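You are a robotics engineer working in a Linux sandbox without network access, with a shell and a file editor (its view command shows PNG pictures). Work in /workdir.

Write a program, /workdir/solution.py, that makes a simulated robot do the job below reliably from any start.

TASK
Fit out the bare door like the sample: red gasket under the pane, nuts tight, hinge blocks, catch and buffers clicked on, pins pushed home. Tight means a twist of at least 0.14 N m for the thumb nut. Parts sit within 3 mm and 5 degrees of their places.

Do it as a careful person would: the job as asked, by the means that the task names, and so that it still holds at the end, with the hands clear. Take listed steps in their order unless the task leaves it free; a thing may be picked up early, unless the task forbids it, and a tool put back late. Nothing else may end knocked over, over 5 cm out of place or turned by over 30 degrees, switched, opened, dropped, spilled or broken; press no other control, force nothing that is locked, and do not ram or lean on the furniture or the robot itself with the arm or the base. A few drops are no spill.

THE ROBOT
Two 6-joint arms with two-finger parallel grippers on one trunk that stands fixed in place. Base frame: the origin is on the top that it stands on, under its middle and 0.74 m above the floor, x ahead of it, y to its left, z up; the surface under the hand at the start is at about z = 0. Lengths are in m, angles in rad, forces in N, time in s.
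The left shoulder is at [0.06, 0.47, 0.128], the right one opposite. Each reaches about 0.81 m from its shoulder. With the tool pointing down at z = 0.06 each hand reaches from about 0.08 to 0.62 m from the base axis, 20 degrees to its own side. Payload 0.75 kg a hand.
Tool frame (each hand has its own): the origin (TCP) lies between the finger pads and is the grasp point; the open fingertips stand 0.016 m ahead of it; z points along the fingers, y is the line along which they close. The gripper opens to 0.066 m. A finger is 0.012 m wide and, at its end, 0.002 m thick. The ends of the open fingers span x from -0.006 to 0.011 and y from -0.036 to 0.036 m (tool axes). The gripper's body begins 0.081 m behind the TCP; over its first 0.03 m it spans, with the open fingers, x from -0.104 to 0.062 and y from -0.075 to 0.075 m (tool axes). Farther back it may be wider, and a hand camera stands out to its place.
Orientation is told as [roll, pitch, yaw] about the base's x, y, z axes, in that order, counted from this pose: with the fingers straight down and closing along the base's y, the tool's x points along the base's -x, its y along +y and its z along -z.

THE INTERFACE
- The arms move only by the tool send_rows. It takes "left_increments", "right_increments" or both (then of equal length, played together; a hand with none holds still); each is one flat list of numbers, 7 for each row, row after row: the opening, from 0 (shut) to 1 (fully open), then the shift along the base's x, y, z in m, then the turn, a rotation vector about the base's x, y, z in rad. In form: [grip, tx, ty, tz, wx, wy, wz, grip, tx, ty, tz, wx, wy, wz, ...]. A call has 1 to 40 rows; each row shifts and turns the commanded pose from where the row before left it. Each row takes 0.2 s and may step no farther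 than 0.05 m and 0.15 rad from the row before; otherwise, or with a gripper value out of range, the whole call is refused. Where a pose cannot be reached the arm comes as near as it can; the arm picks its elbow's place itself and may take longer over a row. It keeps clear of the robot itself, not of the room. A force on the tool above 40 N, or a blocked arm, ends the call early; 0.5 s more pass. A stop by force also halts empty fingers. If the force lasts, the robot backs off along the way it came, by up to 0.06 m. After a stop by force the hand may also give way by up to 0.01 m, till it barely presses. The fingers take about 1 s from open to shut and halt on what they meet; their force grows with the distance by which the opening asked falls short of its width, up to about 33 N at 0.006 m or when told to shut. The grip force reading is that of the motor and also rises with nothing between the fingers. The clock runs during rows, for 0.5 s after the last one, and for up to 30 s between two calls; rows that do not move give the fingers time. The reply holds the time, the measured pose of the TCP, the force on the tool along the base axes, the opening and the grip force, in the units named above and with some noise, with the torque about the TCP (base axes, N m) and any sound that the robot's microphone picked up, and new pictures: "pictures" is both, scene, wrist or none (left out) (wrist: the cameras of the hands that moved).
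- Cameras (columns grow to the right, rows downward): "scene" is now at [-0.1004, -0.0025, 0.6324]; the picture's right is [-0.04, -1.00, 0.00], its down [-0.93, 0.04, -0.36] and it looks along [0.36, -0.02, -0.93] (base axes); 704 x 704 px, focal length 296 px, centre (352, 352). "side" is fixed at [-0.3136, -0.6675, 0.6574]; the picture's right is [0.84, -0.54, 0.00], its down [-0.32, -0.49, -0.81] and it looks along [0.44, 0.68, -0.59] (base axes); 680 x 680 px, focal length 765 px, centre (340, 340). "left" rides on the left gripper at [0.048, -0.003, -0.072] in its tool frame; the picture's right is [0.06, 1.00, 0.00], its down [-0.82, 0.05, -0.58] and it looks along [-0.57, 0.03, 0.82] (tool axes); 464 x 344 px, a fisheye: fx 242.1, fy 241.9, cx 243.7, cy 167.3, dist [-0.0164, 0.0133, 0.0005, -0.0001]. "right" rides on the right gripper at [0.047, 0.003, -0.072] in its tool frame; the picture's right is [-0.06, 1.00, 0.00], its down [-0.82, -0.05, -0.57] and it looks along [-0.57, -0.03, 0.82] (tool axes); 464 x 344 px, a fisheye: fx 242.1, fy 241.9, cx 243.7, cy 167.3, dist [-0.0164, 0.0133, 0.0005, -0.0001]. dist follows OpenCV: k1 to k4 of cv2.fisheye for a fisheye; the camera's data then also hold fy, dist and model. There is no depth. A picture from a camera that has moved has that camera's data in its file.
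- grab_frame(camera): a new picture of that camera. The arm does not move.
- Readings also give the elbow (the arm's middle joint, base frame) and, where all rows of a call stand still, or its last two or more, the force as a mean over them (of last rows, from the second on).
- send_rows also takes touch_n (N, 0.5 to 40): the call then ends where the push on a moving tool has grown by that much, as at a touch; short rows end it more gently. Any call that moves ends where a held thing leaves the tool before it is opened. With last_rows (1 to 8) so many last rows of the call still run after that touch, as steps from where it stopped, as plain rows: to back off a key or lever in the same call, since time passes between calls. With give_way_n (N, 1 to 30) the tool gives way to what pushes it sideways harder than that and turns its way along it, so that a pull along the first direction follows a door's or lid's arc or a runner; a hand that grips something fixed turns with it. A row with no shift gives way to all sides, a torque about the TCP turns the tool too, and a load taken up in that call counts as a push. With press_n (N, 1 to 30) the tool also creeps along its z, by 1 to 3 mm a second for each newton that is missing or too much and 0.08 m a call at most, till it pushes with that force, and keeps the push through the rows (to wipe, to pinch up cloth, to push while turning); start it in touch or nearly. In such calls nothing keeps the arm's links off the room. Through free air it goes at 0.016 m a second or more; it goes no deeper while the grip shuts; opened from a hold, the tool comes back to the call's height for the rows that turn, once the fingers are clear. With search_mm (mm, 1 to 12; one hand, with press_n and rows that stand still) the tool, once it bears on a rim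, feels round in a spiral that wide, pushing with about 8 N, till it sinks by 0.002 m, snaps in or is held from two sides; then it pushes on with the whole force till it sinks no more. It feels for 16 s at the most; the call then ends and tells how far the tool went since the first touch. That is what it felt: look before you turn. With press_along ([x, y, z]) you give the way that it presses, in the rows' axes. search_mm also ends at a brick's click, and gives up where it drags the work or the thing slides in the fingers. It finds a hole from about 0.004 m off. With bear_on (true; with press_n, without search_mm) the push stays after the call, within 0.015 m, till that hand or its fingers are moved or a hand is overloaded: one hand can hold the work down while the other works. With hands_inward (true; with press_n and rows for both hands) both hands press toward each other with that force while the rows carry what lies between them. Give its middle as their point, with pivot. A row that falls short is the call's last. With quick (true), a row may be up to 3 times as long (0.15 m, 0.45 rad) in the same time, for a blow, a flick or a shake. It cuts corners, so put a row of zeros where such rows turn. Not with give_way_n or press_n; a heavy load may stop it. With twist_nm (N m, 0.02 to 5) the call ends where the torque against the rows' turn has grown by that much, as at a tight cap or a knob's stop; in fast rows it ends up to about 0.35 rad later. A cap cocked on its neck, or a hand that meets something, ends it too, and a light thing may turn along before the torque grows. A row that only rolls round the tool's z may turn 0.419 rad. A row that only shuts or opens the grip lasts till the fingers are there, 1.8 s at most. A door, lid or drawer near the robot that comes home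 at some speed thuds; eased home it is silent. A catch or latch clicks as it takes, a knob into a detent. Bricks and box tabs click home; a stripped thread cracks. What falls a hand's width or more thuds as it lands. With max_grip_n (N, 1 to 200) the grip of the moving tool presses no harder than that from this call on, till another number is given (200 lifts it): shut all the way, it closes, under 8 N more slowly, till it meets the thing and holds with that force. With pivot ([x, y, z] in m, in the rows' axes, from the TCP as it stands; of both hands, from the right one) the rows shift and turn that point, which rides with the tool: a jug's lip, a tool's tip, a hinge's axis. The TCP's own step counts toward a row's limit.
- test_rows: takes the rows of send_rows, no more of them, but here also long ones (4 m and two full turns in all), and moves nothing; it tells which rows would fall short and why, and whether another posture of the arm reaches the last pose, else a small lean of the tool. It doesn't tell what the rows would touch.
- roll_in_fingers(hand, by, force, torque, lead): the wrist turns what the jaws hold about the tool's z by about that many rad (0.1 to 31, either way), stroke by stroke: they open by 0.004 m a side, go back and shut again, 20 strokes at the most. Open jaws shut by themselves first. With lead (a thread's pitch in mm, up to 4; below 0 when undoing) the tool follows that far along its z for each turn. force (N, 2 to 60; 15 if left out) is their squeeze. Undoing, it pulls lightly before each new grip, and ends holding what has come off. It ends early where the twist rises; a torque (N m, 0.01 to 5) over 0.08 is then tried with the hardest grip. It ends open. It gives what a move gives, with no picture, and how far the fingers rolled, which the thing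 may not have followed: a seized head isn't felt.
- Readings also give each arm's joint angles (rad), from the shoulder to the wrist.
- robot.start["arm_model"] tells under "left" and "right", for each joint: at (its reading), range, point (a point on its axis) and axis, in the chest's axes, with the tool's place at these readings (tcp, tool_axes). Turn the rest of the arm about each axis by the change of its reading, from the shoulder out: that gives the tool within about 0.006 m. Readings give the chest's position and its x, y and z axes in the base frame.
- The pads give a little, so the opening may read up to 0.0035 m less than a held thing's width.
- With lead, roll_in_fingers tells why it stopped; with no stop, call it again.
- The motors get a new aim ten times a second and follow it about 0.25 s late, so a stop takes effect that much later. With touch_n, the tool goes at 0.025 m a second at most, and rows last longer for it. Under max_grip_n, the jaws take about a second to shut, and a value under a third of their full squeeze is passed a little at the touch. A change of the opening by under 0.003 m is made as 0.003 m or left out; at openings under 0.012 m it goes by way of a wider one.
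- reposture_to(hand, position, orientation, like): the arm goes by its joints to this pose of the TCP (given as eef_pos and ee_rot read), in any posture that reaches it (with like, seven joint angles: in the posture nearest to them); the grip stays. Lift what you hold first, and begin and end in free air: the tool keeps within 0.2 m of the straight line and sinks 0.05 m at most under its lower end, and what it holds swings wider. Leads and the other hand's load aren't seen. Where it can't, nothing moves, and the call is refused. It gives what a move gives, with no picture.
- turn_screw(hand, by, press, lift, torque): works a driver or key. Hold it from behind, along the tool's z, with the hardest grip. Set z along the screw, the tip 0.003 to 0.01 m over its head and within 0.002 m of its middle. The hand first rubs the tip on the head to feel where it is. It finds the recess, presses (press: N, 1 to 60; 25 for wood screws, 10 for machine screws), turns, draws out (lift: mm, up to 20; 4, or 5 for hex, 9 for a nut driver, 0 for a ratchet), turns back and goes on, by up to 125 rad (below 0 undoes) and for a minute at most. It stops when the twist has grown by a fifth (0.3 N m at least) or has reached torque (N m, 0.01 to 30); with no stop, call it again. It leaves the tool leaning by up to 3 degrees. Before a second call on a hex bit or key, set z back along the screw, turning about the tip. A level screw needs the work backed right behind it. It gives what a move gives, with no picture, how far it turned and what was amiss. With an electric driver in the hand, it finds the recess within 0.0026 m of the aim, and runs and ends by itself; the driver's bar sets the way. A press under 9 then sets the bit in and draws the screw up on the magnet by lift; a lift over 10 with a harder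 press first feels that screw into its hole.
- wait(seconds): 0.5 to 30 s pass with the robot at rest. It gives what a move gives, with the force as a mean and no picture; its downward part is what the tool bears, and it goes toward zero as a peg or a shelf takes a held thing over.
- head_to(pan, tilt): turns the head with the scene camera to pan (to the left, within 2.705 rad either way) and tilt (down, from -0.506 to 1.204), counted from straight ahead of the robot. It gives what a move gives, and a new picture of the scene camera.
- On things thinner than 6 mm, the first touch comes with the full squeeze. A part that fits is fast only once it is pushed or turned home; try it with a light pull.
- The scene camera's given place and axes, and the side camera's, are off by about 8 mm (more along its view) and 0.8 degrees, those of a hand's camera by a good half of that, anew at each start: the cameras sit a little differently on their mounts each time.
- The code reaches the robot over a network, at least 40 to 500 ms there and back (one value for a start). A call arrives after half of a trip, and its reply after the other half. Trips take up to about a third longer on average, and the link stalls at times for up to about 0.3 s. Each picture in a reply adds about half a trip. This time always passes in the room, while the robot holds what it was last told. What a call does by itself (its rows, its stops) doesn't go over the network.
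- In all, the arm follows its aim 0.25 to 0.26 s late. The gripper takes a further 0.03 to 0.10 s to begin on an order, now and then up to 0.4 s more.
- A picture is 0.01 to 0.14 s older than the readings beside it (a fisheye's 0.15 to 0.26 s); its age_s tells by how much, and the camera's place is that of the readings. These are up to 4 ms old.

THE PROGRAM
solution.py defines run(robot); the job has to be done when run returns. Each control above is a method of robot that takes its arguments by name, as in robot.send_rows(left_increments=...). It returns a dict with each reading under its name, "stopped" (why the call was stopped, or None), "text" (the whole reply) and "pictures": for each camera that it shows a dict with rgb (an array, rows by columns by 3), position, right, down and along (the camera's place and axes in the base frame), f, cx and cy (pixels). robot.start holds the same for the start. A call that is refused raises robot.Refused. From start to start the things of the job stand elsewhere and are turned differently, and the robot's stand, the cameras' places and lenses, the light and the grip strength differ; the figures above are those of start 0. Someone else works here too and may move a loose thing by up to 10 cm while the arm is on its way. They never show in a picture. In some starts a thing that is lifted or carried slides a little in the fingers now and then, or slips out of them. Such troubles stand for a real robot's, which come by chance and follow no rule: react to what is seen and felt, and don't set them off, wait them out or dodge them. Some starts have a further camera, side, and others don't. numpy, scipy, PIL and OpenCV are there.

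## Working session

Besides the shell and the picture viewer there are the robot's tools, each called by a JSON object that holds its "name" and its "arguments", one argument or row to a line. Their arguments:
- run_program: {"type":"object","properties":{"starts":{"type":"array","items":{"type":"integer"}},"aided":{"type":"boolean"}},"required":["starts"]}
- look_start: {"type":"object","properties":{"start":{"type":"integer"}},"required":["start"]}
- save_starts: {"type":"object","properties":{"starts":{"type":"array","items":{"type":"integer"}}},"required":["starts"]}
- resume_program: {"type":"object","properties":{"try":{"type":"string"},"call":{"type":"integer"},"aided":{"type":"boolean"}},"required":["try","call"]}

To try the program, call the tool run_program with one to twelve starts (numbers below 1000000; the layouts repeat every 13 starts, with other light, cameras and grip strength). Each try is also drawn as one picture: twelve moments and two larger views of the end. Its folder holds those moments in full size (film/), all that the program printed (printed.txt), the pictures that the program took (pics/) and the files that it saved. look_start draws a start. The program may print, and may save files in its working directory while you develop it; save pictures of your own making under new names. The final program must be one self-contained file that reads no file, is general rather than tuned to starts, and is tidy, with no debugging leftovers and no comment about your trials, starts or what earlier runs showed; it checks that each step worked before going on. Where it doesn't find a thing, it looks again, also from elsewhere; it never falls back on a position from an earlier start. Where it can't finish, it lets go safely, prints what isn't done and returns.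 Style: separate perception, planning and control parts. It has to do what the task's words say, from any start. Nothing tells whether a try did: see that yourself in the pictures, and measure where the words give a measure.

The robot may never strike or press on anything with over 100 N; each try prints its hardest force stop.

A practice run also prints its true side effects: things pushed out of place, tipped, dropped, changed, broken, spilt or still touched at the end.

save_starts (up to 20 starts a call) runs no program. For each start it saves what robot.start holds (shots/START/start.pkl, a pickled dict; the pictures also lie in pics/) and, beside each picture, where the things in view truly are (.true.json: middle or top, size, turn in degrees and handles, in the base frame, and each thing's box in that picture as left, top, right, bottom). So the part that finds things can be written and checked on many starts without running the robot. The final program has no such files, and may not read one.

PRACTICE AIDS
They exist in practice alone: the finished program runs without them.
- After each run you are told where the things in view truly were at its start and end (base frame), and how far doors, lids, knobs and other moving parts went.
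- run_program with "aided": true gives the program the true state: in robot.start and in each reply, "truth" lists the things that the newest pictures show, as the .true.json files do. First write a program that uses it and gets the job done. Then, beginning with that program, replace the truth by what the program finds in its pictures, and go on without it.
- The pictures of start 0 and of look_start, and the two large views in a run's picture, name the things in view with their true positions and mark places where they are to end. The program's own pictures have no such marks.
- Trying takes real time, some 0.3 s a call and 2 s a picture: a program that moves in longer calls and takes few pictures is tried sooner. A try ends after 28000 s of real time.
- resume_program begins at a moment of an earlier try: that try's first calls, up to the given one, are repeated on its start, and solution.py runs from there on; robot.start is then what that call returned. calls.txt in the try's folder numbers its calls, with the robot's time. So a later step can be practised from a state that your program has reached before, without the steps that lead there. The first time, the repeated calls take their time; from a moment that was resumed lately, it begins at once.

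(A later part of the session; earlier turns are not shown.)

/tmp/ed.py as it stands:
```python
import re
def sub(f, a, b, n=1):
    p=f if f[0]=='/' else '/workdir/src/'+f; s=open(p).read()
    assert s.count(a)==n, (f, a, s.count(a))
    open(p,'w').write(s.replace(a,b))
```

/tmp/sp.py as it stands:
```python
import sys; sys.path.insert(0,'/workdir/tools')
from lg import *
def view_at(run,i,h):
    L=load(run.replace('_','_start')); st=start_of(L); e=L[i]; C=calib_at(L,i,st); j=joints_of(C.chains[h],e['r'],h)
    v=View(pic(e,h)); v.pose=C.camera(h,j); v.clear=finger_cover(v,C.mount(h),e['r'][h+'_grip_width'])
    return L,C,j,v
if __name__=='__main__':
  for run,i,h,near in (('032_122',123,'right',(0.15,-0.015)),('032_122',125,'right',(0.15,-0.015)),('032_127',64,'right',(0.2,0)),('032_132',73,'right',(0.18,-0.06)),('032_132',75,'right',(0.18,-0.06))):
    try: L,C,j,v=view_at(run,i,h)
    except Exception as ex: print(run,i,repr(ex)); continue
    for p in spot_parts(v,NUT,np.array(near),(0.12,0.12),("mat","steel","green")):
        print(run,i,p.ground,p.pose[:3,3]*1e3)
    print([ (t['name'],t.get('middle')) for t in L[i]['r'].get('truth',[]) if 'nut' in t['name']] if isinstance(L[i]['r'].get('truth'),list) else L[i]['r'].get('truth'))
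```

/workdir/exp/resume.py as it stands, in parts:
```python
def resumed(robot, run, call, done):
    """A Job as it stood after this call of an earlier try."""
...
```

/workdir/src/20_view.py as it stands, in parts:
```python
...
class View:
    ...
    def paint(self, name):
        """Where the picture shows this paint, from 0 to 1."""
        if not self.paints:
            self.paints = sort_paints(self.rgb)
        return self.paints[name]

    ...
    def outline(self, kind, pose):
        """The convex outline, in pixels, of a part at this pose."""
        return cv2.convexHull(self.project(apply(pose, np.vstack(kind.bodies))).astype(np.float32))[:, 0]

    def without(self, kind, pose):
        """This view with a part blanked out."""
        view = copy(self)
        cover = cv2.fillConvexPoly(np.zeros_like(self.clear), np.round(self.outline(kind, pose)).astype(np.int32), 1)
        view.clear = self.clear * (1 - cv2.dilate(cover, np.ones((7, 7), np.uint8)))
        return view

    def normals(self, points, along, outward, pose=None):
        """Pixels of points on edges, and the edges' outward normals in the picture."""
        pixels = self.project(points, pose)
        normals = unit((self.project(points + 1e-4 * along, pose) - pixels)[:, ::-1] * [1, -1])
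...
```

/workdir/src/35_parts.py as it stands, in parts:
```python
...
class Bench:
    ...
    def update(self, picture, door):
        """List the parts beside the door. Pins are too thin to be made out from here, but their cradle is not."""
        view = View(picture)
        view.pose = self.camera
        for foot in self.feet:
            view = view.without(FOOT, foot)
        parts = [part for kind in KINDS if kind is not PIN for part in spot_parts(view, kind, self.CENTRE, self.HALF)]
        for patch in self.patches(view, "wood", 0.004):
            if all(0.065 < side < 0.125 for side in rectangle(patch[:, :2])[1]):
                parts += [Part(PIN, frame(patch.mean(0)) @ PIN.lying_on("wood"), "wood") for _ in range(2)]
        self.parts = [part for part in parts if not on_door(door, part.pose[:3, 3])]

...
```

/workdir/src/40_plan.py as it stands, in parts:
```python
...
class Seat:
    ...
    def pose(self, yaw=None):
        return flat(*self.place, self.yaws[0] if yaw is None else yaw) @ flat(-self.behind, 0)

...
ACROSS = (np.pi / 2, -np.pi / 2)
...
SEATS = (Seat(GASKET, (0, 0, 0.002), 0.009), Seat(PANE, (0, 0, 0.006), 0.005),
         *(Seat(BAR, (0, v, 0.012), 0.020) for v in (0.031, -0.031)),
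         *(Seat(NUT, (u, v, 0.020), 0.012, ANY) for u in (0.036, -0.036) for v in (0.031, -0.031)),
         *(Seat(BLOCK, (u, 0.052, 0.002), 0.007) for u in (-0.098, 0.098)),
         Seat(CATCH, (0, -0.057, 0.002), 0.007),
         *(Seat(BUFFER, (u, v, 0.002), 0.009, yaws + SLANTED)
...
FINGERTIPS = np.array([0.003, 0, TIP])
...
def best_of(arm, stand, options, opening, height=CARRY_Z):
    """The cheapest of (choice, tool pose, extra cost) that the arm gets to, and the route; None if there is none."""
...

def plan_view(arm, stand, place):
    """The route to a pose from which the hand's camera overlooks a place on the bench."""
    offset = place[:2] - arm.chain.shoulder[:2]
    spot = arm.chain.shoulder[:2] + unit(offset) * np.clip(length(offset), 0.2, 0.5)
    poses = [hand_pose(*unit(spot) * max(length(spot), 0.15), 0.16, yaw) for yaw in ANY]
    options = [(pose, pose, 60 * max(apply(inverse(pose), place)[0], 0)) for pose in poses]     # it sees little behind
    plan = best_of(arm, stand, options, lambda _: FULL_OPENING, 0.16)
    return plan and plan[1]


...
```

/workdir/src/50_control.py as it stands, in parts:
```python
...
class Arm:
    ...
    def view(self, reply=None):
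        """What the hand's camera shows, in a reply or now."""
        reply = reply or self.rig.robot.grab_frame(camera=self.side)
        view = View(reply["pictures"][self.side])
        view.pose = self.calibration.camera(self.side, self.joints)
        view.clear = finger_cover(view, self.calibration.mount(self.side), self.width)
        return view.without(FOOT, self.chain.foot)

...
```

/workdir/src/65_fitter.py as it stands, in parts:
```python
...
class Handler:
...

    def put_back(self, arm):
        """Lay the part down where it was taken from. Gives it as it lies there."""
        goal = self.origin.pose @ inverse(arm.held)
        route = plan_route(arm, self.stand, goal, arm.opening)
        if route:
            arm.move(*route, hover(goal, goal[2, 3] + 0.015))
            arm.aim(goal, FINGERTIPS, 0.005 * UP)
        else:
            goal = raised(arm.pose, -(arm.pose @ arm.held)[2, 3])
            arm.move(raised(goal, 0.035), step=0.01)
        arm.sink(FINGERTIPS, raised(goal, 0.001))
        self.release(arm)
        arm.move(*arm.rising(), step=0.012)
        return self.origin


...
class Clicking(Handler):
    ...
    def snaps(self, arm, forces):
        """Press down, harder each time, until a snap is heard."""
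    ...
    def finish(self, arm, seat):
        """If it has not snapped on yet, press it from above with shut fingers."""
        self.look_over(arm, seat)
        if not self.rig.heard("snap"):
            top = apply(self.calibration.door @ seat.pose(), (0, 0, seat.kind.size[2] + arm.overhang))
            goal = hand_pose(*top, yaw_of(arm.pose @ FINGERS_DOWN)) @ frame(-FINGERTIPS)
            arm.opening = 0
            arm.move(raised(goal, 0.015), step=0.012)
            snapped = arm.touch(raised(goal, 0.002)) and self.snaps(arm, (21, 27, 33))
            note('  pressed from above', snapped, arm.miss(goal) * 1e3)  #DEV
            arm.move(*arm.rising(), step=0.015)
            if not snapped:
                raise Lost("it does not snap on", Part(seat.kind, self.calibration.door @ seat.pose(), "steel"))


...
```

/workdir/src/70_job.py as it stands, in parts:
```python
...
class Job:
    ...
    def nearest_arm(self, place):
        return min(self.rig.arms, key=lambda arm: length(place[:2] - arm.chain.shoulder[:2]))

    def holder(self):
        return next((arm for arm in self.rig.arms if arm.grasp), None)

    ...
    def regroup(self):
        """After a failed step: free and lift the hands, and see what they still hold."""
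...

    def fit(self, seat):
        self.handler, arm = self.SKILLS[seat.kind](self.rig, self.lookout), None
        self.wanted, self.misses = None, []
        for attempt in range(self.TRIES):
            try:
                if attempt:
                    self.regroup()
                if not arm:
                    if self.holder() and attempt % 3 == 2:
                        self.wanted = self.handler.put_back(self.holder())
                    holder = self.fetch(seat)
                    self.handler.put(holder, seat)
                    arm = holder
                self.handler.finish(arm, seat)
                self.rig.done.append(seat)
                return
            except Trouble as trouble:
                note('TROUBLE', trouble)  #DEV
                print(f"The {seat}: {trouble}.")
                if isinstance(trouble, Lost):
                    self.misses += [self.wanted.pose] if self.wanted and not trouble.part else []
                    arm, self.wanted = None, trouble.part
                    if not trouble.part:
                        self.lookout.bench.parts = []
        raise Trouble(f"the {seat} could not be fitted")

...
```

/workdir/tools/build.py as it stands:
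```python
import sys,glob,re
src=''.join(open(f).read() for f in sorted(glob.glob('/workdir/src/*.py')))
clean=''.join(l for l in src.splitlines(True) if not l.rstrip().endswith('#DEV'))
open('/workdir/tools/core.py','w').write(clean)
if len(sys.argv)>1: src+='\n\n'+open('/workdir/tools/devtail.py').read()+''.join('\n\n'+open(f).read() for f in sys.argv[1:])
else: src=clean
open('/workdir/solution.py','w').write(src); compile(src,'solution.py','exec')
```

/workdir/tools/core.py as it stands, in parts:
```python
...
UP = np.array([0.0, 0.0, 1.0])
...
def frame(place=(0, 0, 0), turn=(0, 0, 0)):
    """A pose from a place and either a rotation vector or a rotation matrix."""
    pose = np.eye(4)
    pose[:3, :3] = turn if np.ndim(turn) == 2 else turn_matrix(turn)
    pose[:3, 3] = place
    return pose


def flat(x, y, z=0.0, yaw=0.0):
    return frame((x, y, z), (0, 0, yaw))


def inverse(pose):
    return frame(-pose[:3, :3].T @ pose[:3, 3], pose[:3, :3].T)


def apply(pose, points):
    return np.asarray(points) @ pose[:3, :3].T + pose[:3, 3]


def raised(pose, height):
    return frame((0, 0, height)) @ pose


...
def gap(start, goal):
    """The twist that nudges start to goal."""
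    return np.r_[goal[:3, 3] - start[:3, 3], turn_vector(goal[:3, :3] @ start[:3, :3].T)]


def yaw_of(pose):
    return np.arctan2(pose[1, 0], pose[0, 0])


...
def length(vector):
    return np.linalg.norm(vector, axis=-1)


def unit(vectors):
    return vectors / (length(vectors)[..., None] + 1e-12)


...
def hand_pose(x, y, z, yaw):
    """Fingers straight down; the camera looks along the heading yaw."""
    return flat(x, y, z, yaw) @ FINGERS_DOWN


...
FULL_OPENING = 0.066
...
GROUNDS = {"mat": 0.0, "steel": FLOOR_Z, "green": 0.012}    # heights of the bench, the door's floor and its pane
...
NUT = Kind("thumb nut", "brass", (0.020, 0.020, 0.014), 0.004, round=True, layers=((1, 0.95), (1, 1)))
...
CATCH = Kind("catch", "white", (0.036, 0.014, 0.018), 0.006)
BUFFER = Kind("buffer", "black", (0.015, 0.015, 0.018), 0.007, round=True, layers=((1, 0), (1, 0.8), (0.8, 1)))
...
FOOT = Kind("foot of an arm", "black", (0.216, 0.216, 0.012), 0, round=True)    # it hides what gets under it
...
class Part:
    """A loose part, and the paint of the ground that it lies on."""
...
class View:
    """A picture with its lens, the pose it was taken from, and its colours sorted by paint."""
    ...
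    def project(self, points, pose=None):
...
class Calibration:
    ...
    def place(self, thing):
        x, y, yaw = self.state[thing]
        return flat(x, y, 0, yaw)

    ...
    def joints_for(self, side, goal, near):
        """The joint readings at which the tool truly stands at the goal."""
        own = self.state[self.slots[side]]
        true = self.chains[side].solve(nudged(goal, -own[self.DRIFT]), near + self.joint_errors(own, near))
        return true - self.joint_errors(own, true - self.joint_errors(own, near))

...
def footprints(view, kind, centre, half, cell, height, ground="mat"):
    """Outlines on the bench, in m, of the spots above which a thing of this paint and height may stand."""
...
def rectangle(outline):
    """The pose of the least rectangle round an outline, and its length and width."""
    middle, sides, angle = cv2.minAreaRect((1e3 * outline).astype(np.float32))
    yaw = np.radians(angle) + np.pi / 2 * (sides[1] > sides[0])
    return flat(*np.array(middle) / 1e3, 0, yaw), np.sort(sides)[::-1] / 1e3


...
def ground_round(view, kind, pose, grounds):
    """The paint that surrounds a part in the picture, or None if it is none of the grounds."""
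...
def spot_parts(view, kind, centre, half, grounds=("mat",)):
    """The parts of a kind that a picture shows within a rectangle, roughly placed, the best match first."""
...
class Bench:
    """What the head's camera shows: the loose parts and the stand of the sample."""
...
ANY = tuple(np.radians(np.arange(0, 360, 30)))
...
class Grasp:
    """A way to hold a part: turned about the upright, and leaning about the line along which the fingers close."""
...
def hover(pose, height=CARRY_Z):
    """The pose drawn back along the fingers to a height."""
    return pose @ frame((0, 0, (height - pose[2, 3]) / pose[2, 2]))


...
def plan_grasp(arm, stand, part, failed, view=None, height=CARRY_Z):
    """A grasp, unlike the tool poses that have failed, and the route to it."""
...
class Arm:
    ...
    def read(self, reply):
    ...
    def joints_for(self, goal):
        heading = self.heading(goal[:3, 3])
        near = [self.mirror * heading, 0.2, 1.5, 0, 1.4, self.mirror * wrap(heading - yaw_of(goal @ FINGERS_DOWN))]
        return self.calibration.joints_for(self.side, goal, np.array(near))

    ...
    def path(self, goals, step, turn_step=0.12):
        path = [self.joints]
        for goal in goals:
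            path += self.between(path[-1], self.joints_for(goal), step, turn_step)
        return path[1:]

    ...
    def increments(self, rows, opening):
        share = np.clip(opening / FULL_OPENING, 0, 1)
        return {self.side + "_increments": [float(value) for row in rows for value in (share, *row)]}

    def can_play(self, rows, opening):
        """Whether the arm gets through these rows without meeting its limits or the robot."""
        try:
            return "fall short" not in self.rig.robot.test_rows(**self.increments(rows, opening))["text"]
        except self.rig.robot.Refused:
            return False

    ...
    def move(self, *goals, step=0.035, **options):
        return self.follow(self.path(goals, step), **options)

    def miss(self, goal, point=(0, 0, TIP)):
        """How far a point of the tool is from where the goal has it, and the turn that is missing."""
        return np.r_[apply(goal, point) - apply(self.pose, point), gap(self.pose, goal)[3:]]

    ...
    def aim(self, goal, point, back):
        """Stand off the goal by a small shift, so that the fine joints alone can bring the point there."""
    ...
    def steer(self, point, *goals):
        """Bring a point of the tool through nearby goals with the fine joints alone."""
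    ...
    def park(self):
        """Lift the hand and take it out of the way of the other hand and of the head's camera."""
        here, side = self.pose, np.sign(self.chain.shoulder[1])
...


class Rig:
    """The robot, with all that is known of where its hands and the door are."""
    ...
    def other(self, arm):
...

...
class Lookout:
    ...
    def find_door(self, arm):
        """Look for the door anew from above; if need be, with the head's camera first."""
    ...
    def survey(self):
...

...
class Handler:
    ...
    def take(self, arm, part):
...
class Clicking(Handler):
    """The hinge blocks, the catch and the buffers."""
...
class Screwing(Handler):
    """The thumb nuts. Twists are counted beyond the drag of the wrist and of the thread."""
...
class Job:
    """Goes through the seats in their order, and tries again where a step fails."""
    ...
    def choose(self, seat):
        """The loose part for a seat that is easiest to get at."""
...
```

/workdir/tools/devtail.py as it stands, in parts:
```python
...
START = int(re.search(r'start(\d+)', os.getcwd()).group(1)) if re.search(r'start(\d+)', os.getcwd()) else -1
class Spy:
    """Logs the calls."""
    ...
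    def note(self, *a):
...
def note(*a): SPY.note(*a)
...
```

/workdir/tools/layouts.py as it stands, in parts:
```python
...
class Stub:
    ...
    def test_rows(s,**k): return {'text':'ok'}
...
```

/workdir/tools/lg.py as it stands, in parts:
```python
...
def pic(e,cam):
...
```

```bash
cd /workdir; cat > /tmp/e1.py <<'EOF'
exec(open('/tmp/ed.py').read())
sub('20_view.py','''    def without(self, kind, pose):
        """This view with a part blanked out."""
        view = copy(self)
        cover = cv2.fillConvexPoly(np.zeros_like(self.clear), np.round(self.outline(kind, pose)).astype(np.int32), 1)
        view.clear = self.clear * (1 - cv2.dilate(cover, np.ones((7, 7), np.uint8)))
        return view
''','''    def without(self, kind, pose):
        """This view with a part blanked out; or an arm's foot, but for bright parts that stand up at its edge."""
        cover = cv2.fillConvexPoly(np.zeros_like(self.clear), np.round(self.outline(kind, pose)).astype(np.int32), 1)
        cover = cv2.dilate(cover, np.ones((7, 7), np.uint8))
        if kind is FOOT:
            cover *= 1 - np.maximum(cv2.dilate(self.paint("yellow"), np.ones((9, 9), np.uint8)), self.paint("brass"))
        view = copy(self)
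        view.clear = self.clear * (1 - cover)
        return view
''')
sub('65_fitter.py','self.snaps(arm, (21, 27, 33))','self.snaps(arm, (21, 26, 30))')
sub('65_fitter.py','''    def put_back(self, arm):''','''    def draw_door(self, arm, seat):
        """Draw the door away from the mast, with shut fingers against its far glazing bar."""
        self.rig.other(arm).park()
        door = self.calibration.door
        plan = plan_drawing(arm, self.stand, door, seat)
        if plan:
            goal, route = plan
            note('DRAW', arm.side, door[:2, 3] * 1e3, np.degrees(yaw_of(door)))  #DEV
            arm.opening = 0
            arm.move(*route, raised(goal, 0.02))
            arm.aim(goal, FINGERTIPS, 0.005 * UP)
            arm.steer(FINGERTIPS, goal)
            drawn, eased = (frame(way * door[:3, 1]) @ goal for way in (0.034, 0.022))
            arm.move(drawn, step=0.005)
            note('  drawn', arm.miss(drawn) * 1e3, 'F', arm.force)  #DEV
            arm.move(eased, raised(eased, 0.02), step=0.008)
            arm.opening = FULL_OPENING
            self.lookout.find_door(arm)
            note('  door now', self.calibration.door[:2, 3] * 1e3, np.degrees(yaw_of(self.calibration.door)))  #DEV

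    def put_back(self, arm):''')
sub('40_plan.py','''def plan_view(arm, stand, place):''','''def plan_drawing(arm, stand, door, seat):
    """A pose with the shut fingers between the glazing bars, a little toward a seat; and the route there."""
    tips = (0.1 * seat.place[0], 0.008, GROUNDS["green"] + 0.002 + arm.overhang)
    poses = [door @ hand_pose(*tips, yaw) @ frame(-FINGERTIPS) for yaw in (0, np.pi, *ACROSS)]
    return best_of(arm, stand, [(pose, pose, 0) for pose in poses], lambda _: 0)


def plan_view(arm, stand, place):''')
sub('70_job.py','''    def fit(self, seat):
''','''    def make_room(self, seat, room):
        """See that a seat on the near side of the door has not crept up to the mast."""
        door = self.calibration.door
        if seat.kind in (CATCH, BUFFER) and length(apply(door, seat.place)[:2]) < room and not self.holder():
            self.handler.draw_door(self.nearest_arm(door[:3, 3]), seat)

    def fit(self, seat):
''')
sub('70_job.py','''                    self.regroup()
                if not arm:''','''                    self.regroup()
                self.make_room(seat, 0.09 + 0.004 * min(attempt, 4))
                if not arm:''')
EOF
python3 /tmp/e1.py; cat > exp/r1.py <<'EOF'
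@guarded
def run(robot):
    if START == 140:
        job = resumed(robot, '033_start140', 417, range(7))
        job.TRIES = 6
        job.lookout.bench.parts = []
        job.fit(SEATS[7])
    else:
        job = resumed(robot, '033_start147', 1081, range(12))
        job.TRIES = 5
        job.lookout.bench.parts = []
        job.fit(SEATS[12])
EOF
python3 tools/build.py; cat > /tmp/t1.py <<'EOF'
import sys; sys.path.insert(0,'/tmp')
from sp import *
for i in (411,415,417):
    L,C,j,v=view_at('033_140',i,'right')
    v=v.without(FOOT,C.chains['right'].foot)
    print(i,[(p.ground,p.pose[:3,3]*1e3) for p in spot_parts(v,NUT,np.array([0.036,-0.294]),(0.12,0.12))])
b=Bench(pic(L[419],'scene'),C.door,[c.foot for c in C.chains.values()])
print([(p.kind.name,p.pose[:2,3]*1e3) for p in b.parts])
EOF
./py /tmp/t1.py; sed -n 1078,1084p runs/033_start147/calls.txt;  sed -n 600,603p runs/033_start147/notes.txt
```

```text
411 []
415 []
417 []
[('hinge block', array([ 182.0, -167.0])), ('hinge block', array([ 168.9, -230.7])), ('catch', array([ 282.2, -315.9])), ('buffer', array([ 169.5, -316.0])), ('buffer', array([   1.0, -126.0])), ('buffer', array([ 207.0, -296.0])), ('buffer', array([ 120.5, -160.0])), ('hinge pin', array([ 270.2, -180.0])), ('hinge pin', array([ 270.2, -180.0]))]
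1078 1647.0 s send_rows
1079 1648.1 s send_rows
1080 1648.2 s test_rows
1081 1650.5 s send_rows
1082 1652.0 s test_rows
1083 1652.2 s test_rows
1084 1652.4 s test_rows
[1077 1645s]   press 15 z 24.7 F [ 1.2 -4.9 16.1]
[1078 1647s]   relaxed [ 0.4 -0.9 -1.0] F [-0.5 -0.4  5.0]
[1081 1650s]   door ok sur 0 share 0.74 69/69 50/63 16/30 8/31 [-0.3  0.2  0.1  0.6  0.2 -1.4]
[1081 1650s] TAKE right buffer [ 239.3 -336.3    0.0]
```

```bash
cd /workdir; cat > /tmp/t1.py <<'EOF'
import sys; sys.path.insert(0,'/tmp')
from sp import *
ims=[]
for i in (411,415,419):
    if i<419:
        L,C,j,v=view_at('033_140',i,'right')
    else:
        b=Bench(pic(L[419],'scene'),C.door,[c.foot for c in C.chains.values()]); v=View(pic(L[419],'scene')); v.pose=b.camera
    v=v.without(FOOT,C.chains['right'].foot)
    for o in footprints(v,NUT,np.array([0.036,-0.294]),np.array([0.13,0.13]),0.0005 if i<419 else 0.001,0):
        p,s=rectangle(o); print(i,p[:2,3]*1e3,s*1e3, ground_round(v,NUT,p,['mat']))
    px=v.project(np.array([[0.019,-0.372,0.01]]))[0].astype(int)
    im=np.hstack([np.pad(x,((80,80),(80,80),(0,0)))[px[1]:px[1]+160,px[0]:px[0]+160] for x in (v.rgb[...,::-1],np.dstack([v.clear]*3)*255,np.dstack([v.paint('brass')]*3)*255)])
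    ims.append(im)
cv2.imwrite('/workdir/view/a.png',cv2.resize(np.vstack(ims).astype(np.uint8),None,fx=2,fy=2))
EOF
./py /tmp/t1.py
```

```text
411 [  23.4 -363.6] [ 22.6  21.9] None
411 [ -46.4 -371.9] [ 50.9  39.2] None
411 [ -62.5 -219.8] [ 112.1   58.6] None
415 [  21.6 -376.1] [ 23.9  20.0] None
415 [ -85.7 -190.4] [ 7.8  7.2] None
415 [ -65.9 -236.5] [ 145.3   55.5] None
415 [ -66.0 -376.0] [ 76.0  56.0] None
419 [  26.0 -377.0] [ 28.0  26.0] None
419 [ -92.5 -409.0] [ 4.0  3.0] None
```

View /workdir/view/a.png

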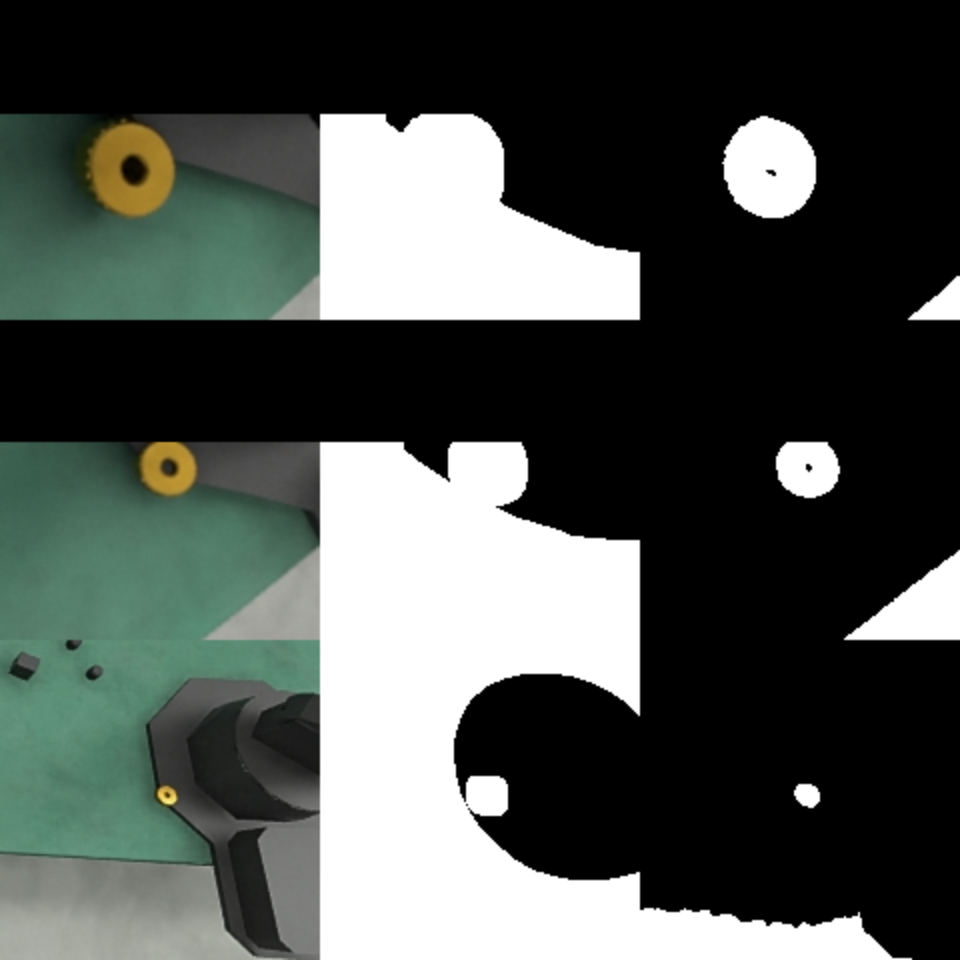

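```bash
cd /workdir; cat > /tmp/e1.py <<'EOF'
exec(open('/tmp/ed.py').read())
sub('20_view.py','''        """This view with a part blanked out; or an arm's foot, but for bright parts that stand up at its edge."""
        cover = cv2.fillConvexPoly(np.zeros_like(self.clear), np.round(self.outline(kind, pose)).astype(np.int32), 1)
        cover = cv2.dilate(cover, np.ones((7, 7), np.uint8))
        if kind is FOOT:
            cover *= 1 - np.maximum(cv2.dilate(self.paint("yellow"), np.ones((9, 9), np.uint8)), self.paint("brass"))
        view = copy(self)
''','''        """This view with a part blanked out; or an arm's foot, but for bright parts that stand up at its edge."""
        cover = cv2.fillConvexPoly(np.zeros_like(self.clear), np.round(self.outline(kind, pose)).astype(np.int32), 1)
        cover = cv2.dilate(cover, np.ones((7, 7), np.uint8))
        if kind is FOOT:
            dull = np.maximum(self.paint("black"), self.paint("chrome"))
            cover *= cv2.dilate(dull, np.ones((7, 7), np.uint8)) * (1 - cv2.erode(self.paint("brass"), None))
        view = copy(self)
''')
EOF
python3 /tmp/e1.py; python3 tools/build.py; ./py /tmp/t1.py
```

```text
411 [  23.0 -363.0] [ 22.0  21.0] mat
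411 [ -46.4 -371.9] [ 50.9  39.2] None
411 [ -62.5 -219.8] [ 112.1   58.6] None
415 [  22.0 -376.2] [ 22.1  19.2] mat
415 [ -85.7 -190.4] [ 7.8  7.2] None
415 [ -65.9 -236.5] [ 145.3   55.5] None
415 [ -66.0 -376.0] [ 76.0  56.0] None
419 [  27.0 -377.5] [ 20.5  20.5] None
419 [ -92.5 -409.0] [ 4.0  3.0] None
```

View /workdir/view/a.png

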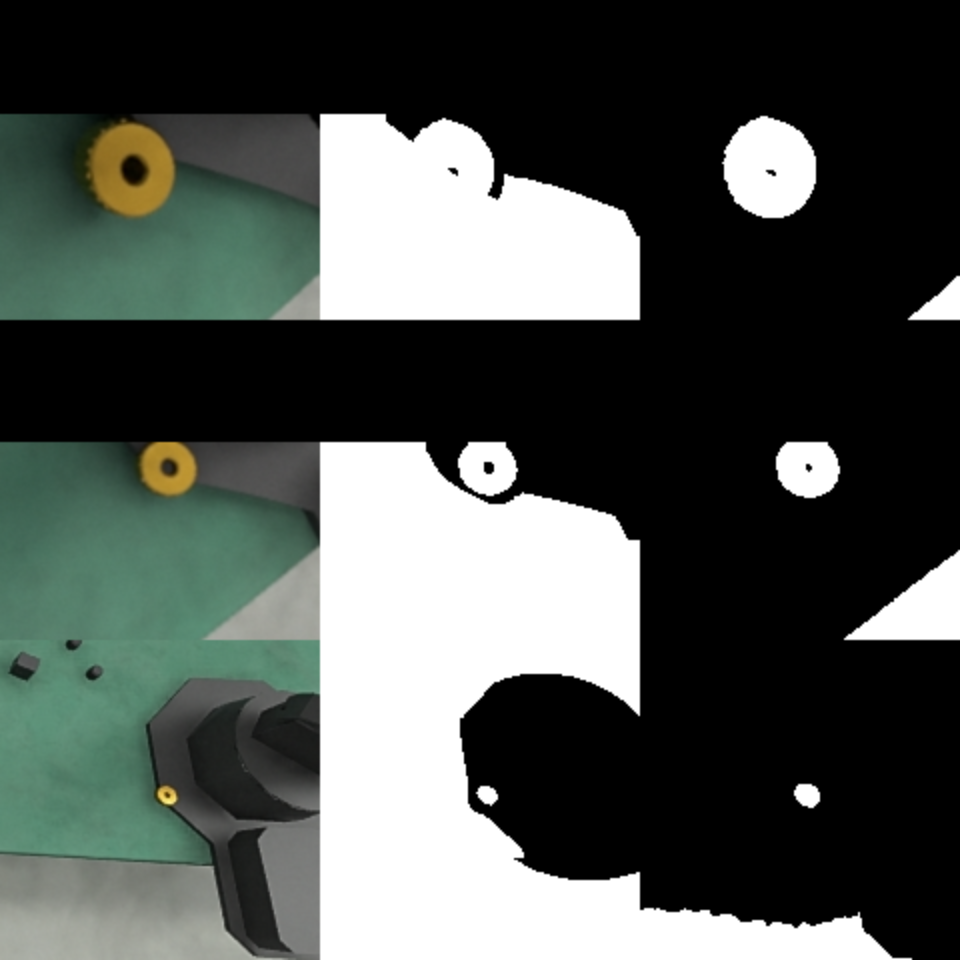

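```bash
cd /workdir; cat > /tmp/e1.py <<'EOF'
exec(open('/tmp/ed.py').read())
sub('20_view.py','''        """This view with a part blanked out; or an arm's foot, but for bright parts that stand up at its edge."""
        cover = cv2.fillConvexPoly(np.zeros_like(self.clear), np.round(self.outline(kind, pose)).astype(np.int32), 1)
        cover = cv2.dilate(cover, np.ones((7, 7), np.uint8))
        if kind is FOOT:
            dull = np.maximum(self.paint("black"), self.paint("chrome"))
            cover *= cv2.dilate(dull, np.ones((7, 7), np.uint8)) * (1 - cv2.erode(self.paint("brass"), None))
        view = copy(self)
        view.clear = self.clear * (1 - cover)
        return view
''','''        """This view with a part blanked out."""
        view = copy(self)
        cover = cv2.fillConvexPoly(np.zeros_like(self.clear), np.round(self.outline(kind, pose)).astype(np.int32), 1)
        view.clear = self.clear * (1 - cv2.dilate(cover, np.ones((7, 7), np.uint8)))
        return view

    def without_foot(self, pose):
        """This view with an arm's foot blanked out. Round a bright part that stands up at its edge, it passes for mat."""
        bright, view = self.paint("brass"), self.without(FOOT, pose)
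        spared = (self.clear - view.clear) * cv2.dilate(bright, np.ones((15, 15), np.uint8))
        ground = spared * (1 - cv2.erode(bright, None))
        view.clear += spared
        view.paints = {name: mask * (1 - ground) + ground * (name == "mat") for name, mask in self.paints.items()}
        return view
''')
sub('35_parts.py','view = view.without(FOOT, foot)','view = view.without_foot(foot)')
sub('50_control.py','view.without(FOOT, self.chain.foot)','view.without_foot(self.chain.foot)')
EOF
python3 /tmp/e1.py; python3 tools/build.py; sed -i 's/v.without(FOOT,\(.*\))$/v.without_foot(\1)/' /tmp/t1.py; ./py /tmp/t1.py;  python3 tools/build.py exp/resume.py exp/r1.py
```

```text
411 [  23.0 -363.0] [ 22.0  21.0] mat
411 [ -46.4 -371.9] [ 50.9  39.2] None
411 [ -62.5 -219.8] [ 112.1   58.6] None
415 [  22.0 -376.2] [ 22.1  19.2] mat
415 [ -85.7 -190.4] [ 7.8  7.2] None
415 [ -65.9 -236.5] [ 145.3   55.5] None
415 [ -66.0 -376.0] [ 76.0  56.0] None
419 [  27.0 -377.5] [ 20.5  20.5] mat
419 [ -92.5 -409.0] [ 4.0  3.0] None
```

```bash
cd /workdir; cat exp/k7.py; cat > exp/k8.py <<'EOF'
def body(robot):
    global SPY
    SPY = Spy(robot)
    rig = Rig(SPY); SPY.rig = rig
    job = Job(rig)
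    arm = rig.arms[0]
    if START == 140:
        for place in ((0.019, -0.372), (0.10, -0.368)):
            job.handler = h = Screwing(rig, job.lookout)
            job.wanted = job.choose(SEATS[4])
            fake = Part(NUT, flat(*place), "mat")
            plan = plan_grasp(arm, h.stand, fake, [])
            note('PLAN', plan and plan[0])
            h.take(arm, job.wanted)
            opts = [(yaw, flat(*place, 0, yaw) @ inverse(arm.held), 0) for yaw in ANY]
            best = best_of(arm, h.stand, opts, lambda _: 0.034)
            note('BEST', best and best[0])
            if best:
                h.origin = Part(NUT, flat(*place, 0, best[0]), "mat")
            h.put_back(arm)
            job.lookout.survey()
            parts = [p for p in job.lookout.bench.parts if p.kind is NUT]
            note('NUTS', [p.pose[:2, 3] * 1e3 for p in parts])
            part = min(parts, key=lambda p: length(p.pose[:2, 3] - place))
            h.origin = None
            home = job.wanted
            for _ in range(3):
                try:
                    h.take(arm, part); break
                except Trouble as t:
                    note('TROUBLE', t); job.regroup()
            if arm.grasp:
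                h.origin = replace(h.origin, pose=flat(*home.pose[:2, 3], 0, yaw_of(h.origin.pose)))
                h.put_back(arm)
            job.lookout.survey()
    else:
        for i in range(4):
            job.fit(SEATS[i])
        job.handler = Clicking(rig, job.lookout)
        job.make_room(SEATS[12], 0.2)
        job.fit(SEATS[12])
    for arm in rig.arms: arm.park()


def run(robot):
    try:
        body(robot)
    except Exception:
        note(traceback.format_exc())
    note('END')
EOF
python3 tools/build.py exp/k8.py
```

```text
real_run = run
real_present = Handler.present
MODE = None


def dropping_present(self, arm, seat, short):
    if not getattr(self, 'dropped', False):
        self.dropped = True
        if MODE == 'seat' and seat in SEATS:
            real_present(self, arm, seat, short)
        elif MODE == 'way':
            plan = plan_seating(arm, self.stand, self.calibration.door, seat, arm.held)
            path = arm.path(plan[1], 0.012)
            k = int(RNG.uniform(0.1, 1) * len(path))
            arm.follow(path[:k + 1][::-1][::3][::-1])
        note('TEST DROP', MODE, seat.kind.name, 'at', arm.pose[:3, 3] * 1e3)
        arm.grip(arm.grasp.width + 0.012)
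        arm.grip(0)
        raise Trouble('test drop')
    return real_present(self, arm, seat, short)


def no_search(self, kind):
    raise Trouble('no search')


Handler.present = dropping_present
Lookout.search = no_search
Screwing.finish = lambda self, arm, seat: (arm.grip(0.034), arm.move(*arm.rising(), step=0.012))


def run(robot):
    global SPY, RNG, MODE
    SPY = Spy(robot)
    RNG = np.random.default_rng(int(abs(robot.start['left_eef_pos'][0] * 1e4 + robot.start['right_eef_pos'][1] * 1e7)))
    try:
        rig = Rig(SPY); SPY.rig = rig
        job = Job(rig)
        Job.TRIES = 3
        for i, MODE in ((4, 'seat'), (5, 'lift'), (6, 'way'), (8, 'seat'), (9, 'lift'), (10, RNG.choice(['seat', 'lift', 'way'])), (11, 'seat'), (12, 'lift'), (13, 'way')):
            try:
                job.fit(SEATS[i])
                note('RESULT ok', MODE, SEATS[i])
            except Trouble as t:
                note('RESULT FAILED', MODE, SEATS[i], t)
                if job.holder():
                    job.handler.put_back(job.holder())
        for arm in rig.arms: arm.park()
        SPY.grab_frame(camera="scene")
    except Exception:
        note(traceback.format_exc())
    note('END')
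```

{"name": "run_program", "arguments": {
  "starts": [140,147],
  "aided": true
}}

```text
start 140: the program ran to its end; ended at 159 s after 189 calls; force stops 1, the hardest at 45 N; side effects: door nut is still touched; door nut is still touched; picture: runs/034_start140/film.png
truly, at the start (base frame, m): bare housing door middle [0.184, 0.044, 0.016], turned -115.0 degrees; window gasket middle [0.205, 0.355, 0.018], turned -83.0 degrees; laser window pane middle [0.288, 0.366, 0.019], turned -83.0 degrees; glazing bar middle [-0.008, 0.319, 0.004], turned -92.0 degrees; glazing bar middle [0.083, 0.285, 0.004], turned -50.0 degrees; hinge pin middle [0.246, -0.182, 0.02], turned 123.0 degrees; hinge pin middle [0.286, -0.173, 0.02], turned 111.0 degrees; thumb nut middle [0.038, -0.145, 0.007], turned -95.0 degrees; thumb nut middle [0.006, -0.191, 0.007], turned -92.0 degrees; thumb nut middle [0.055, -0.247, 0.007], turned -55.0 degrees; thumb nut middle [0.029, -0.291, 0.007], turned -106.0 degrees; hinge block middle [0.177, -0.163, 0.016], turned -85.0 degrees; hinge block middle [0.163, -0.227, 0.016], turned -112.0 degrees; magnetic catch middle [0.275, -0.313, 0.009], turned -65.0 degrees; rubber buffer middle [-0.004, -0.121, 0.009], turned -57.0 degrees; rubber buffer middle [0.116, -0.158, 0.009], turned -114.0 degrees
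truly, at the end (base frame, m): bare housing door middle [0.184, 0.044, 0.016], turned -115.0 degrees; window gasket middle [0.205, 0.355, 0.018], turned -83.0 degrees; laser window pane middle [0.288, 0.366, 0.019], turned -83.0 degrees; glazing bar middle [-0.008, 0.319, 0.004], turned -92.0 degrees; glazing bar middle [0.083, 0.285, 0.004], turned -50.0 degrees; hinge pin middle [0.246, -0.182, 0.02], turned 123.0 degrees; hinge pin middle [0.286, -0.173, 0.02], turned 111.0 degrees; thumb nut middle [0.038, -0.145, 0.007], turned -95.0 degrees; thumb nut middle [0.004, -0.191, 0.008], turned -96.0 degrees; thumb nut middle [0.055, -0.247, 0.007], turned -55.0 degrees; thumb nut middle [0.006, -0.188, 0.022], turned -112.0 degrees; hinge block middle [0.177, -0.163, 0.016], turned -85.0 degrees; hinge block middle [0.163, -0.227, 0.016], turned -112.0 degrees; magnetic catch middle [0.275, -0.313, 0.009], turned -65.0 degrees; rubber buffer middle [-0.004, -0.121, 0.009], turned -57.0 degrees; rubber buffer middle [0.116, -0.158, 0.009], turned -114.0 degrees

start 147: the program ran to its end; ended at 274 s after 151 calls; force stops 0; side effects: none; picture: runs/034_start147/film.png
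truly, at the start (base frame, m): bare housing door middle [0.151, 0.055, 0.016], turned -98.0 degrees; window gasket middle [0.231, 0.344, 0.018], turned -115.0 degrees; laser window pane middle [0.307, 0.308, 0.019], turned -115.0 degrees; glazing bar middle [0.014, 0.3, 0.004], turned -120.0 degrees; glazing bar middle [0.092, 0.283, 0.004], turned -99.0 degrees; hinge pin middle [0.335, -0.18, 0.02], turned 64.0 degrees; hinge pin middle [0.364, -0.209, 0.02], turned 52.0 degrees; thumb nut middle [0.007, -0.105, 0.007], turned -89.0 degrees; thumb nut middle [0.053, -0.116, 0.007], turned -79.0 degrees; thumb nut middle [-0.002, -0.158, 0.007], turned -116.0 degrees; thumb nut middle [-0.007, -0.321, 0.007], turned -84.0 degrees; hinge block middle [0.293, -0.094, 0.016], turned -91.0 degrees; hinge block middle [0.191, -0.191, 0.016], turned -103.0 degrees; magnetic catch middle [0.149, -0.247, 0.009], turned -112.0 degrees; rubber buffer middle [0.033, -0.067, 0.009], turned -82.0 degrees; rubber buffer middle [0.076, -0.221, 0.009], turned -125.0 degrees
truly, at the end (base frame, m): bare housing door middle [0.159, 0.05, 0.016], turned -98.0 degrees; window gasket middle [0.159, 0.05, 0.004], turned -98.0 degrees; laser window pane middle [0.159, 0.05, 0.009], turned -98.0 degrees; glazing bar middle [0.128, 0.055, 0.016], turned -98.0 degrees; glazing bar middle [0.191, 0.046, 0.016], turned -98.0 degrees; hinge pin middle [0.335, -0.18, 0.02], turned 64.0 degrees; hinge pin middle [0.364, -0.209, 0.02], turned 52.0 degrees; thumb nut middle [0.007, -0.105, 0.007], turned -89.0 degrees; thumb nut middle [0.053, -0.116, 0.007], turned -79.0 degrees; thumb nut middle [-0.002, -0.158, 0.007], turned -116.0 degrees; thumb nut middle [-0.007, -0.321, 0.007],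 turned -84.0 degrees; hinge block middle [0.293, -0.094, 0.016], turned -91.0 degrees; hinge block middle [0.191, -0.191, 0.016], turned -103.0 degrees; magnetic catch middle [0.149, -0.247, 0.009], turned -112.0 degrees; rubber buffer middle [0.033, -0.067, 0.009], turned -82.0 degrees; rubber buffer middle [0.076, -0.221, 0.009], turned -125.0 degrees
```

```bash
cd /workdir; sed -n '22,200p' runs/034_start140/notes.txt | cut -c1-230; echo; sed -n '/DRAW/,$p' runs/034_start147/notes.txt | cut -c1-200
```

```text
[39 84s]     dip 4.8: 0.92 [-0.4  1.0  0.9] F [-0.6  1.3  6.0]
[40 85s]     dip 4.8: 0.02 [-0.4  1.0  0.8] F [-4.3  6.6 14.3]
[40 85s] OVERHANG left -2.2
[122 91s] PLAN None
[122 91s] TAKE right thumb nut [  10.0 -193.5    0.0]
[124 114s]   locate thumb nut mat sur 0 share 1.00 9/9 1/1 1/1 9/9 8/8 8/8 10/10 6/6 [ 0.2 -0.3  0.0  0.0  0.0  0.0]
[126 114s]   grasp turn 330 lean 0.0 at 0 0 crowd 0.00 1
[127 116s]   locate thumb nut mat sur 0 share 1.00 7/7 7/7 8/8 8/8 8/8 8/8 [-0.9 -1.0  0.0  0.0  0.0 -0.0]
[129 119s]     descend -0.9 F [ 0.6  0.0  1.9]
[130 120s]   pinch w 18.4
[130 120s]   gripped w 18.4 miss [ 0.9 -0.1  1.0 -1.6 -2.5  0.6] F [-0.1  0.7  5.8]
[132 122s]   held | sur 1 share 1.00 [ 0.6 -0.5  0.5  0.2  0.1  0.0] | sur 0 share 1.00 [ 0.3 -0.4  1.0  0.2  0.0  0.0] w 18.4
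[165 122s] BEST None
[170 130s]     dip 3.0: 1.31 [-0.7 -0.4 -0.1] F [-0.3  0.6  5.6]
[175 138s] NUTS [array([  10.0, -194.0]), array([  42.2, -147.3]), array([  59.8, -249.3]), array([  34.5, -294.0])]
[175 138s] TAKE right thumb nut [  34.5 -294.0    0.0]
[177 145s]   locate thumb nut mat sur 0 share 1.00 9/9 1/1 9/9 6/6 10/10 8/8 8/8 [-0.4 -0.3  0.0  0.0  0.0 -0.0]
[178 145s]   grasp turn 330 lean 0.0 at 0 0 crowd 0.00 1
[179 147s]   locate thumb nut mat sur 0 share 1.00 7/7 7/7 8/8 8/8 8/8 8/8 [-0.7 -0.1  0.0  0.0  0.0  0.0]
[183 152s]     descend -0.9 F [-0.2  0.5  2.4]
[184 153s]   pinch w 18.9
[184 153s]   gripped w 18.9 miss [-0.3  0.6  1.0 -1.9  3.9  0.4] F [ 0.1  2.4  2.7]
[185 155s]   held | sur 0 share 0.78 [ 0.1 -0.3  0.4  0.0  0.2  0.0] | sur 1 share 0.82 [-1.7 -0.4  3.0  0.1  0.2  0.0] w 18.9
[189 159s]   > send_rows STOP:stopped in row 2 (right hand): the force on the tool passed its limit at 45 N (the readings are from after the stop); the commanded pose is now the measured one stopped in row 2 (right hand): the forc
[189 159s] Traceback (most recent call last):
  File "solution.py", line 2493, in run
    body(robot)
    ~~~~^^^^^^^
  File "solution.py", line 2480, in body
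    h.put_back(arm)
    ~~~~~~~~~~^^^^^
  File "solution.py", line 1867, in put_back
    arm.aim(goal, FINGERTIPS, 0.005 * UP)
    ~~~~~~~^^^^^^^^^^^^^^^^^^^^^^^^^^^^^^
  File "solution.py", line 1310, in aim
    self.follow(self.between(self.joints, off, 0.01), still=1)
    ~~~~~~~~~~~^^^^^^^^^^^^^^^^^^^^^^^^^^^^^^^^^^^^^^^^^^^^^^^
  File "solution.py", line 1285, in follow
    raise Trouble(f"the {self.side} hand was stopped: {reply['stopped']}")
<run_path>.Trouble: the right hand was stopped: stopped in row 2 (right hand): the force on the tool passed its limit at 45 N (the readings are from after the stop); the commanded pose is now the measured one

[189 159s] END

[122 219s] DRAW left [ 156.7   51.3] -97.78241612394918
[126 225s]   drawn [ 17.9  -1.0   0.8 -13.5 -15.0  24.9] F [-8.1 10.5  3.2]
[128 231s]   search door 0.82 [12.0 -4.0  0.0  0.0  0.0  0.0]
[128 231s]   door ok sur 1 share 1.00 69/69 61/61 79/79 67/66 [-0.2  2.2 -0.1 -1.0 -1.0  2.9]
[128 231s]   door now [ 165.9   47.6] -97.94849395917939
[129 237s] TAKE right buffer [ 238.8 -335.8    0.0]
[131 241s]   locate buffer mat sur 0 share 1.00 8/8 8/8 28/28 8/8 8/8 8/8 8/8 28/28 [ 0.2  0.2  0.0  0.0  0.0  0.0]
[132 241s]   grasp turn 270 lean 0.0 at 0 0 crowd 0.00 1
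[133 243s]   locate buffer mat sur 0 share 1.00 8/8 8/8 28/28 8/8 11/11 10/10 8/8 28/28 [ 0.4  0.2  0.0  0.0  0.0 -0.0]
[135 246s]     descend -1.2 F [-0.4  0.8  1.3]
[136 247s]   pinch w 12.7
[136 247s]   gripped w 12.7 miss [-0.3  0.5  1.3 -5.7 -2.7  2.2] F [ 0.5  1.1  4.7]
[137 249s]   held | sur 0 share 0.94 [ 0.2  0.4 -0.4 -0.1 -4.8  0.0] | sur 0 share 0.92 [ 0.9  0.3 -1.8 -0.1 -5.9  0.0] w 12.7
[138 249s] PLACE right buffer at (104, -52) mm on the door
[140 255s]   door ok sur 0 share 1.00 33/33 20/20 93/93 [-0.2 -0.1  0.3 -0.0  1.5  1.8]
[140 255s]   held | sur 0 share 0.86 [-0.0 -0.0 -0.0 -0.2 -0.6  0.0] | sur 0 share 0.86 [  0.7  -0.0  -1.2  -0.2 -22.1   0.0] w 12.7
[141 257s]   door ok sur 2 share 0.99 29/29 20/21 71/71 [ 0.2 -0.6 -0.4  0.5  0.2  0.1]
[141 257s]   held | NONE  | NONE  w 12.7
[143 260s]     dip 5.1: 1.01 [ 0.2 -0.3  1.2] F [-0.6 -2.0  3.0]
[144 261s]     dip 5.1: 1.15 [ 0.0 -0.1 -4.7] F [ 0.8 -1.3  2.1]
[144 261s]   enter [ 0.0  0.0] at [ 0.0 -0.1  0.8] tilt [ 8.5  1.2  4.2] F [ 0.8 -1.3  2.1]
[145 263s]   > send_rows  heard: snap
[145 263s]   press 15 z 23.4 F [-0.1 -4.1 15.8]
[146 266s]   relaxed [ 0.3 -0.4 -0.6] F [ 1.2 -2.4  0.0]
[149 269s]   door ok sur 1 share 0.99 51/51 26/27 100/100 [-0.3  0.4  0.4  0.4  1.8 -1.5]
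[151 274s] END
```

```bash
cd /workdir; cat > exp/k9.py <<'EOF'
def body(robot):
    global SPY
    SPY = Spy(robot)
    rig = Rig(SPY); SPY.rig = rig
    arm = rig.arms[0]
    sh = arm.chain.shoulder[:2]
    d = unit(np.array([0.019, -0.372]) - sh)
    arm.opening = 0.034
    arm.move(hand_pose(0.2, -0.25, 0.15, 0.5), hand_pose(*(sh + 0.2 * d), 0.1, np.arctan2(d[1], d[0])))
    head = np.arctan2(d[1], d[0])
    for r in (0.106, 0.12, 0.135):
        for lean in (0, 0.3, -0.3, 0.55, -0.55):
            out = []
            for turn in np.radians([0, 30, 60, 90, 120, 150, -150, -120, -90, -60, -30]):
                g = Grasp(NUT, turn, lean)
                goal = flat(*(sh + r * d), 0, head) @ g.tool
                path = arm.path([hover(goal), goal], 0.06, 0.48)
                poses = [arm.chain.pose(j) for j in [arm.joints] + path]
                rows = [gap(a, b) for a, b in zip(poses, poses[1:])]
                try:
                    t = SPY.test_rows(**arm.increments(rows, 0.03))['text']
                except Exception as e:
                    t = 'REFUSED fall short'
                j = arm.joints_for(goal)
                if 'fall short' in t:
                    m = re.findall(r'short by (\S+) m and (\S+) rad', t)
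                    why = 'B' if 'body' in t else 'L' if 'limit' in t or 'range' in t else '?'
                    out.append('%s%s' % (why, m[-1][0][2:] if m else ''))
                    if turn == 0: note('     ', t[:400].replace('\n', ' '), j)
                else:
                    out.append('ok')
            note(r, lean, ' '.join('%6s' % o for o in out))


def run(robot):
    try:
        body(robot)
    except Exception:
        note(traceback.format_exc())
    note('END')
EOF
python3 tools/build.py exp/k9.py
```

```text
(no output)
```

{"name": "run_program", "arguments": {
  "starts": [140],
  "aided": true
}}

```text
start 140: the program ran to its end; ended at 24 s after 166 calls; force stops 0; side effects: none; picture: runs/035_start140/film.png
truly, at the start (base frame, m): bare housing door middle [0.184, 0.044, 0.016], turned -115.0 degrees; window gasket middle [0.205, 0.355, 0.018], turned -83.0 degrees; laser window pane middle [0.288, 0.366, 0.019], turned -83.0 degrees; glazing bar middle [-0.008, 0.319, 0.004], turned -92.0 degrees; glazing bar middle [0.083, 0.285, 0.004], turned -50.0 degrees; hinge pin middle [0.246, -0.182, 0.02], turned 123.0 degrees; hinge pin middle [0.286, -0.173, 0.02], turned 111.0 degrees; thumb nut middle [0.038, -0.145, 0.007], turned -95.0 degrees; thumb nut middle [0.006, -0.191, 0.007], turned -92.0 degrees; thumb nut middle [0.055, -0.247, 0.007], turned -55.0 degrees; thumb nut middle [0.029, -0.291, 0.007], turned -106.0 degrees; hinge block middle [0.177, -0.163, 0.016], turned -85.0 degrees; hinge block middle [0.163, -0.227, 0.016], turned -112.0 degrees; magnetic catch middle [0.275, -0.313, 0.009], turned -65.0 degrees; rubber buffer middle [-0.004, -0.121, 0.009], turned -57.0 degrees; rubber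 buffer middle [0.116, -0.158, 0.009], turned -114.0 degrees
truly, at the end (base frame, m): bare housing door middle [0.184, 0.044, 0.016], turned -115.0 degrees; window gasket middle [0.205, 0.355, 0.018], turned -83.0 degrees; laser window pane middle [0.288, 0.366, 0.019], turned -83.0 degrees; glazing bar middle [-0.008, 0.319, 0.004], turned -92.0 degrees; glazing bar middle [0.083, 0.285, 0.004], turned -50.0 degrees; hinge pin middle [0.246, -0.182, 0.02], turned 123.0 degrees; hinge pin middle [0.286, -0.173, 0.02], turned 111.0 degrees; thumb nut middle [0.038, -0.145, 0.007], turned -95.0 degrees; thumb nut middle [0.006, -0.191, 0.007], turned -92.0 degrees; thumb nut middle [0.055, -0.247, 0.007], turned -55.0 degrees; thumb nut middle [0.029, -0.291, 0.007], turned -106.0 degrees; hinge block middle [0.177, -0.163, 0.016], turned -85.0 degrees; hinge block middle [0.163, -0.227, 0.016], turned -112.0 degrees; magnetic catch middle [0.275, -0.313, 0.009], turned -65.0 degrees; rubber buffer middle [-0.004, -0.121, 0.009], turned -57.0 degrees; rubber buffer middle [0.116, -0.158, 0.009], turned -114.0 degrees
```

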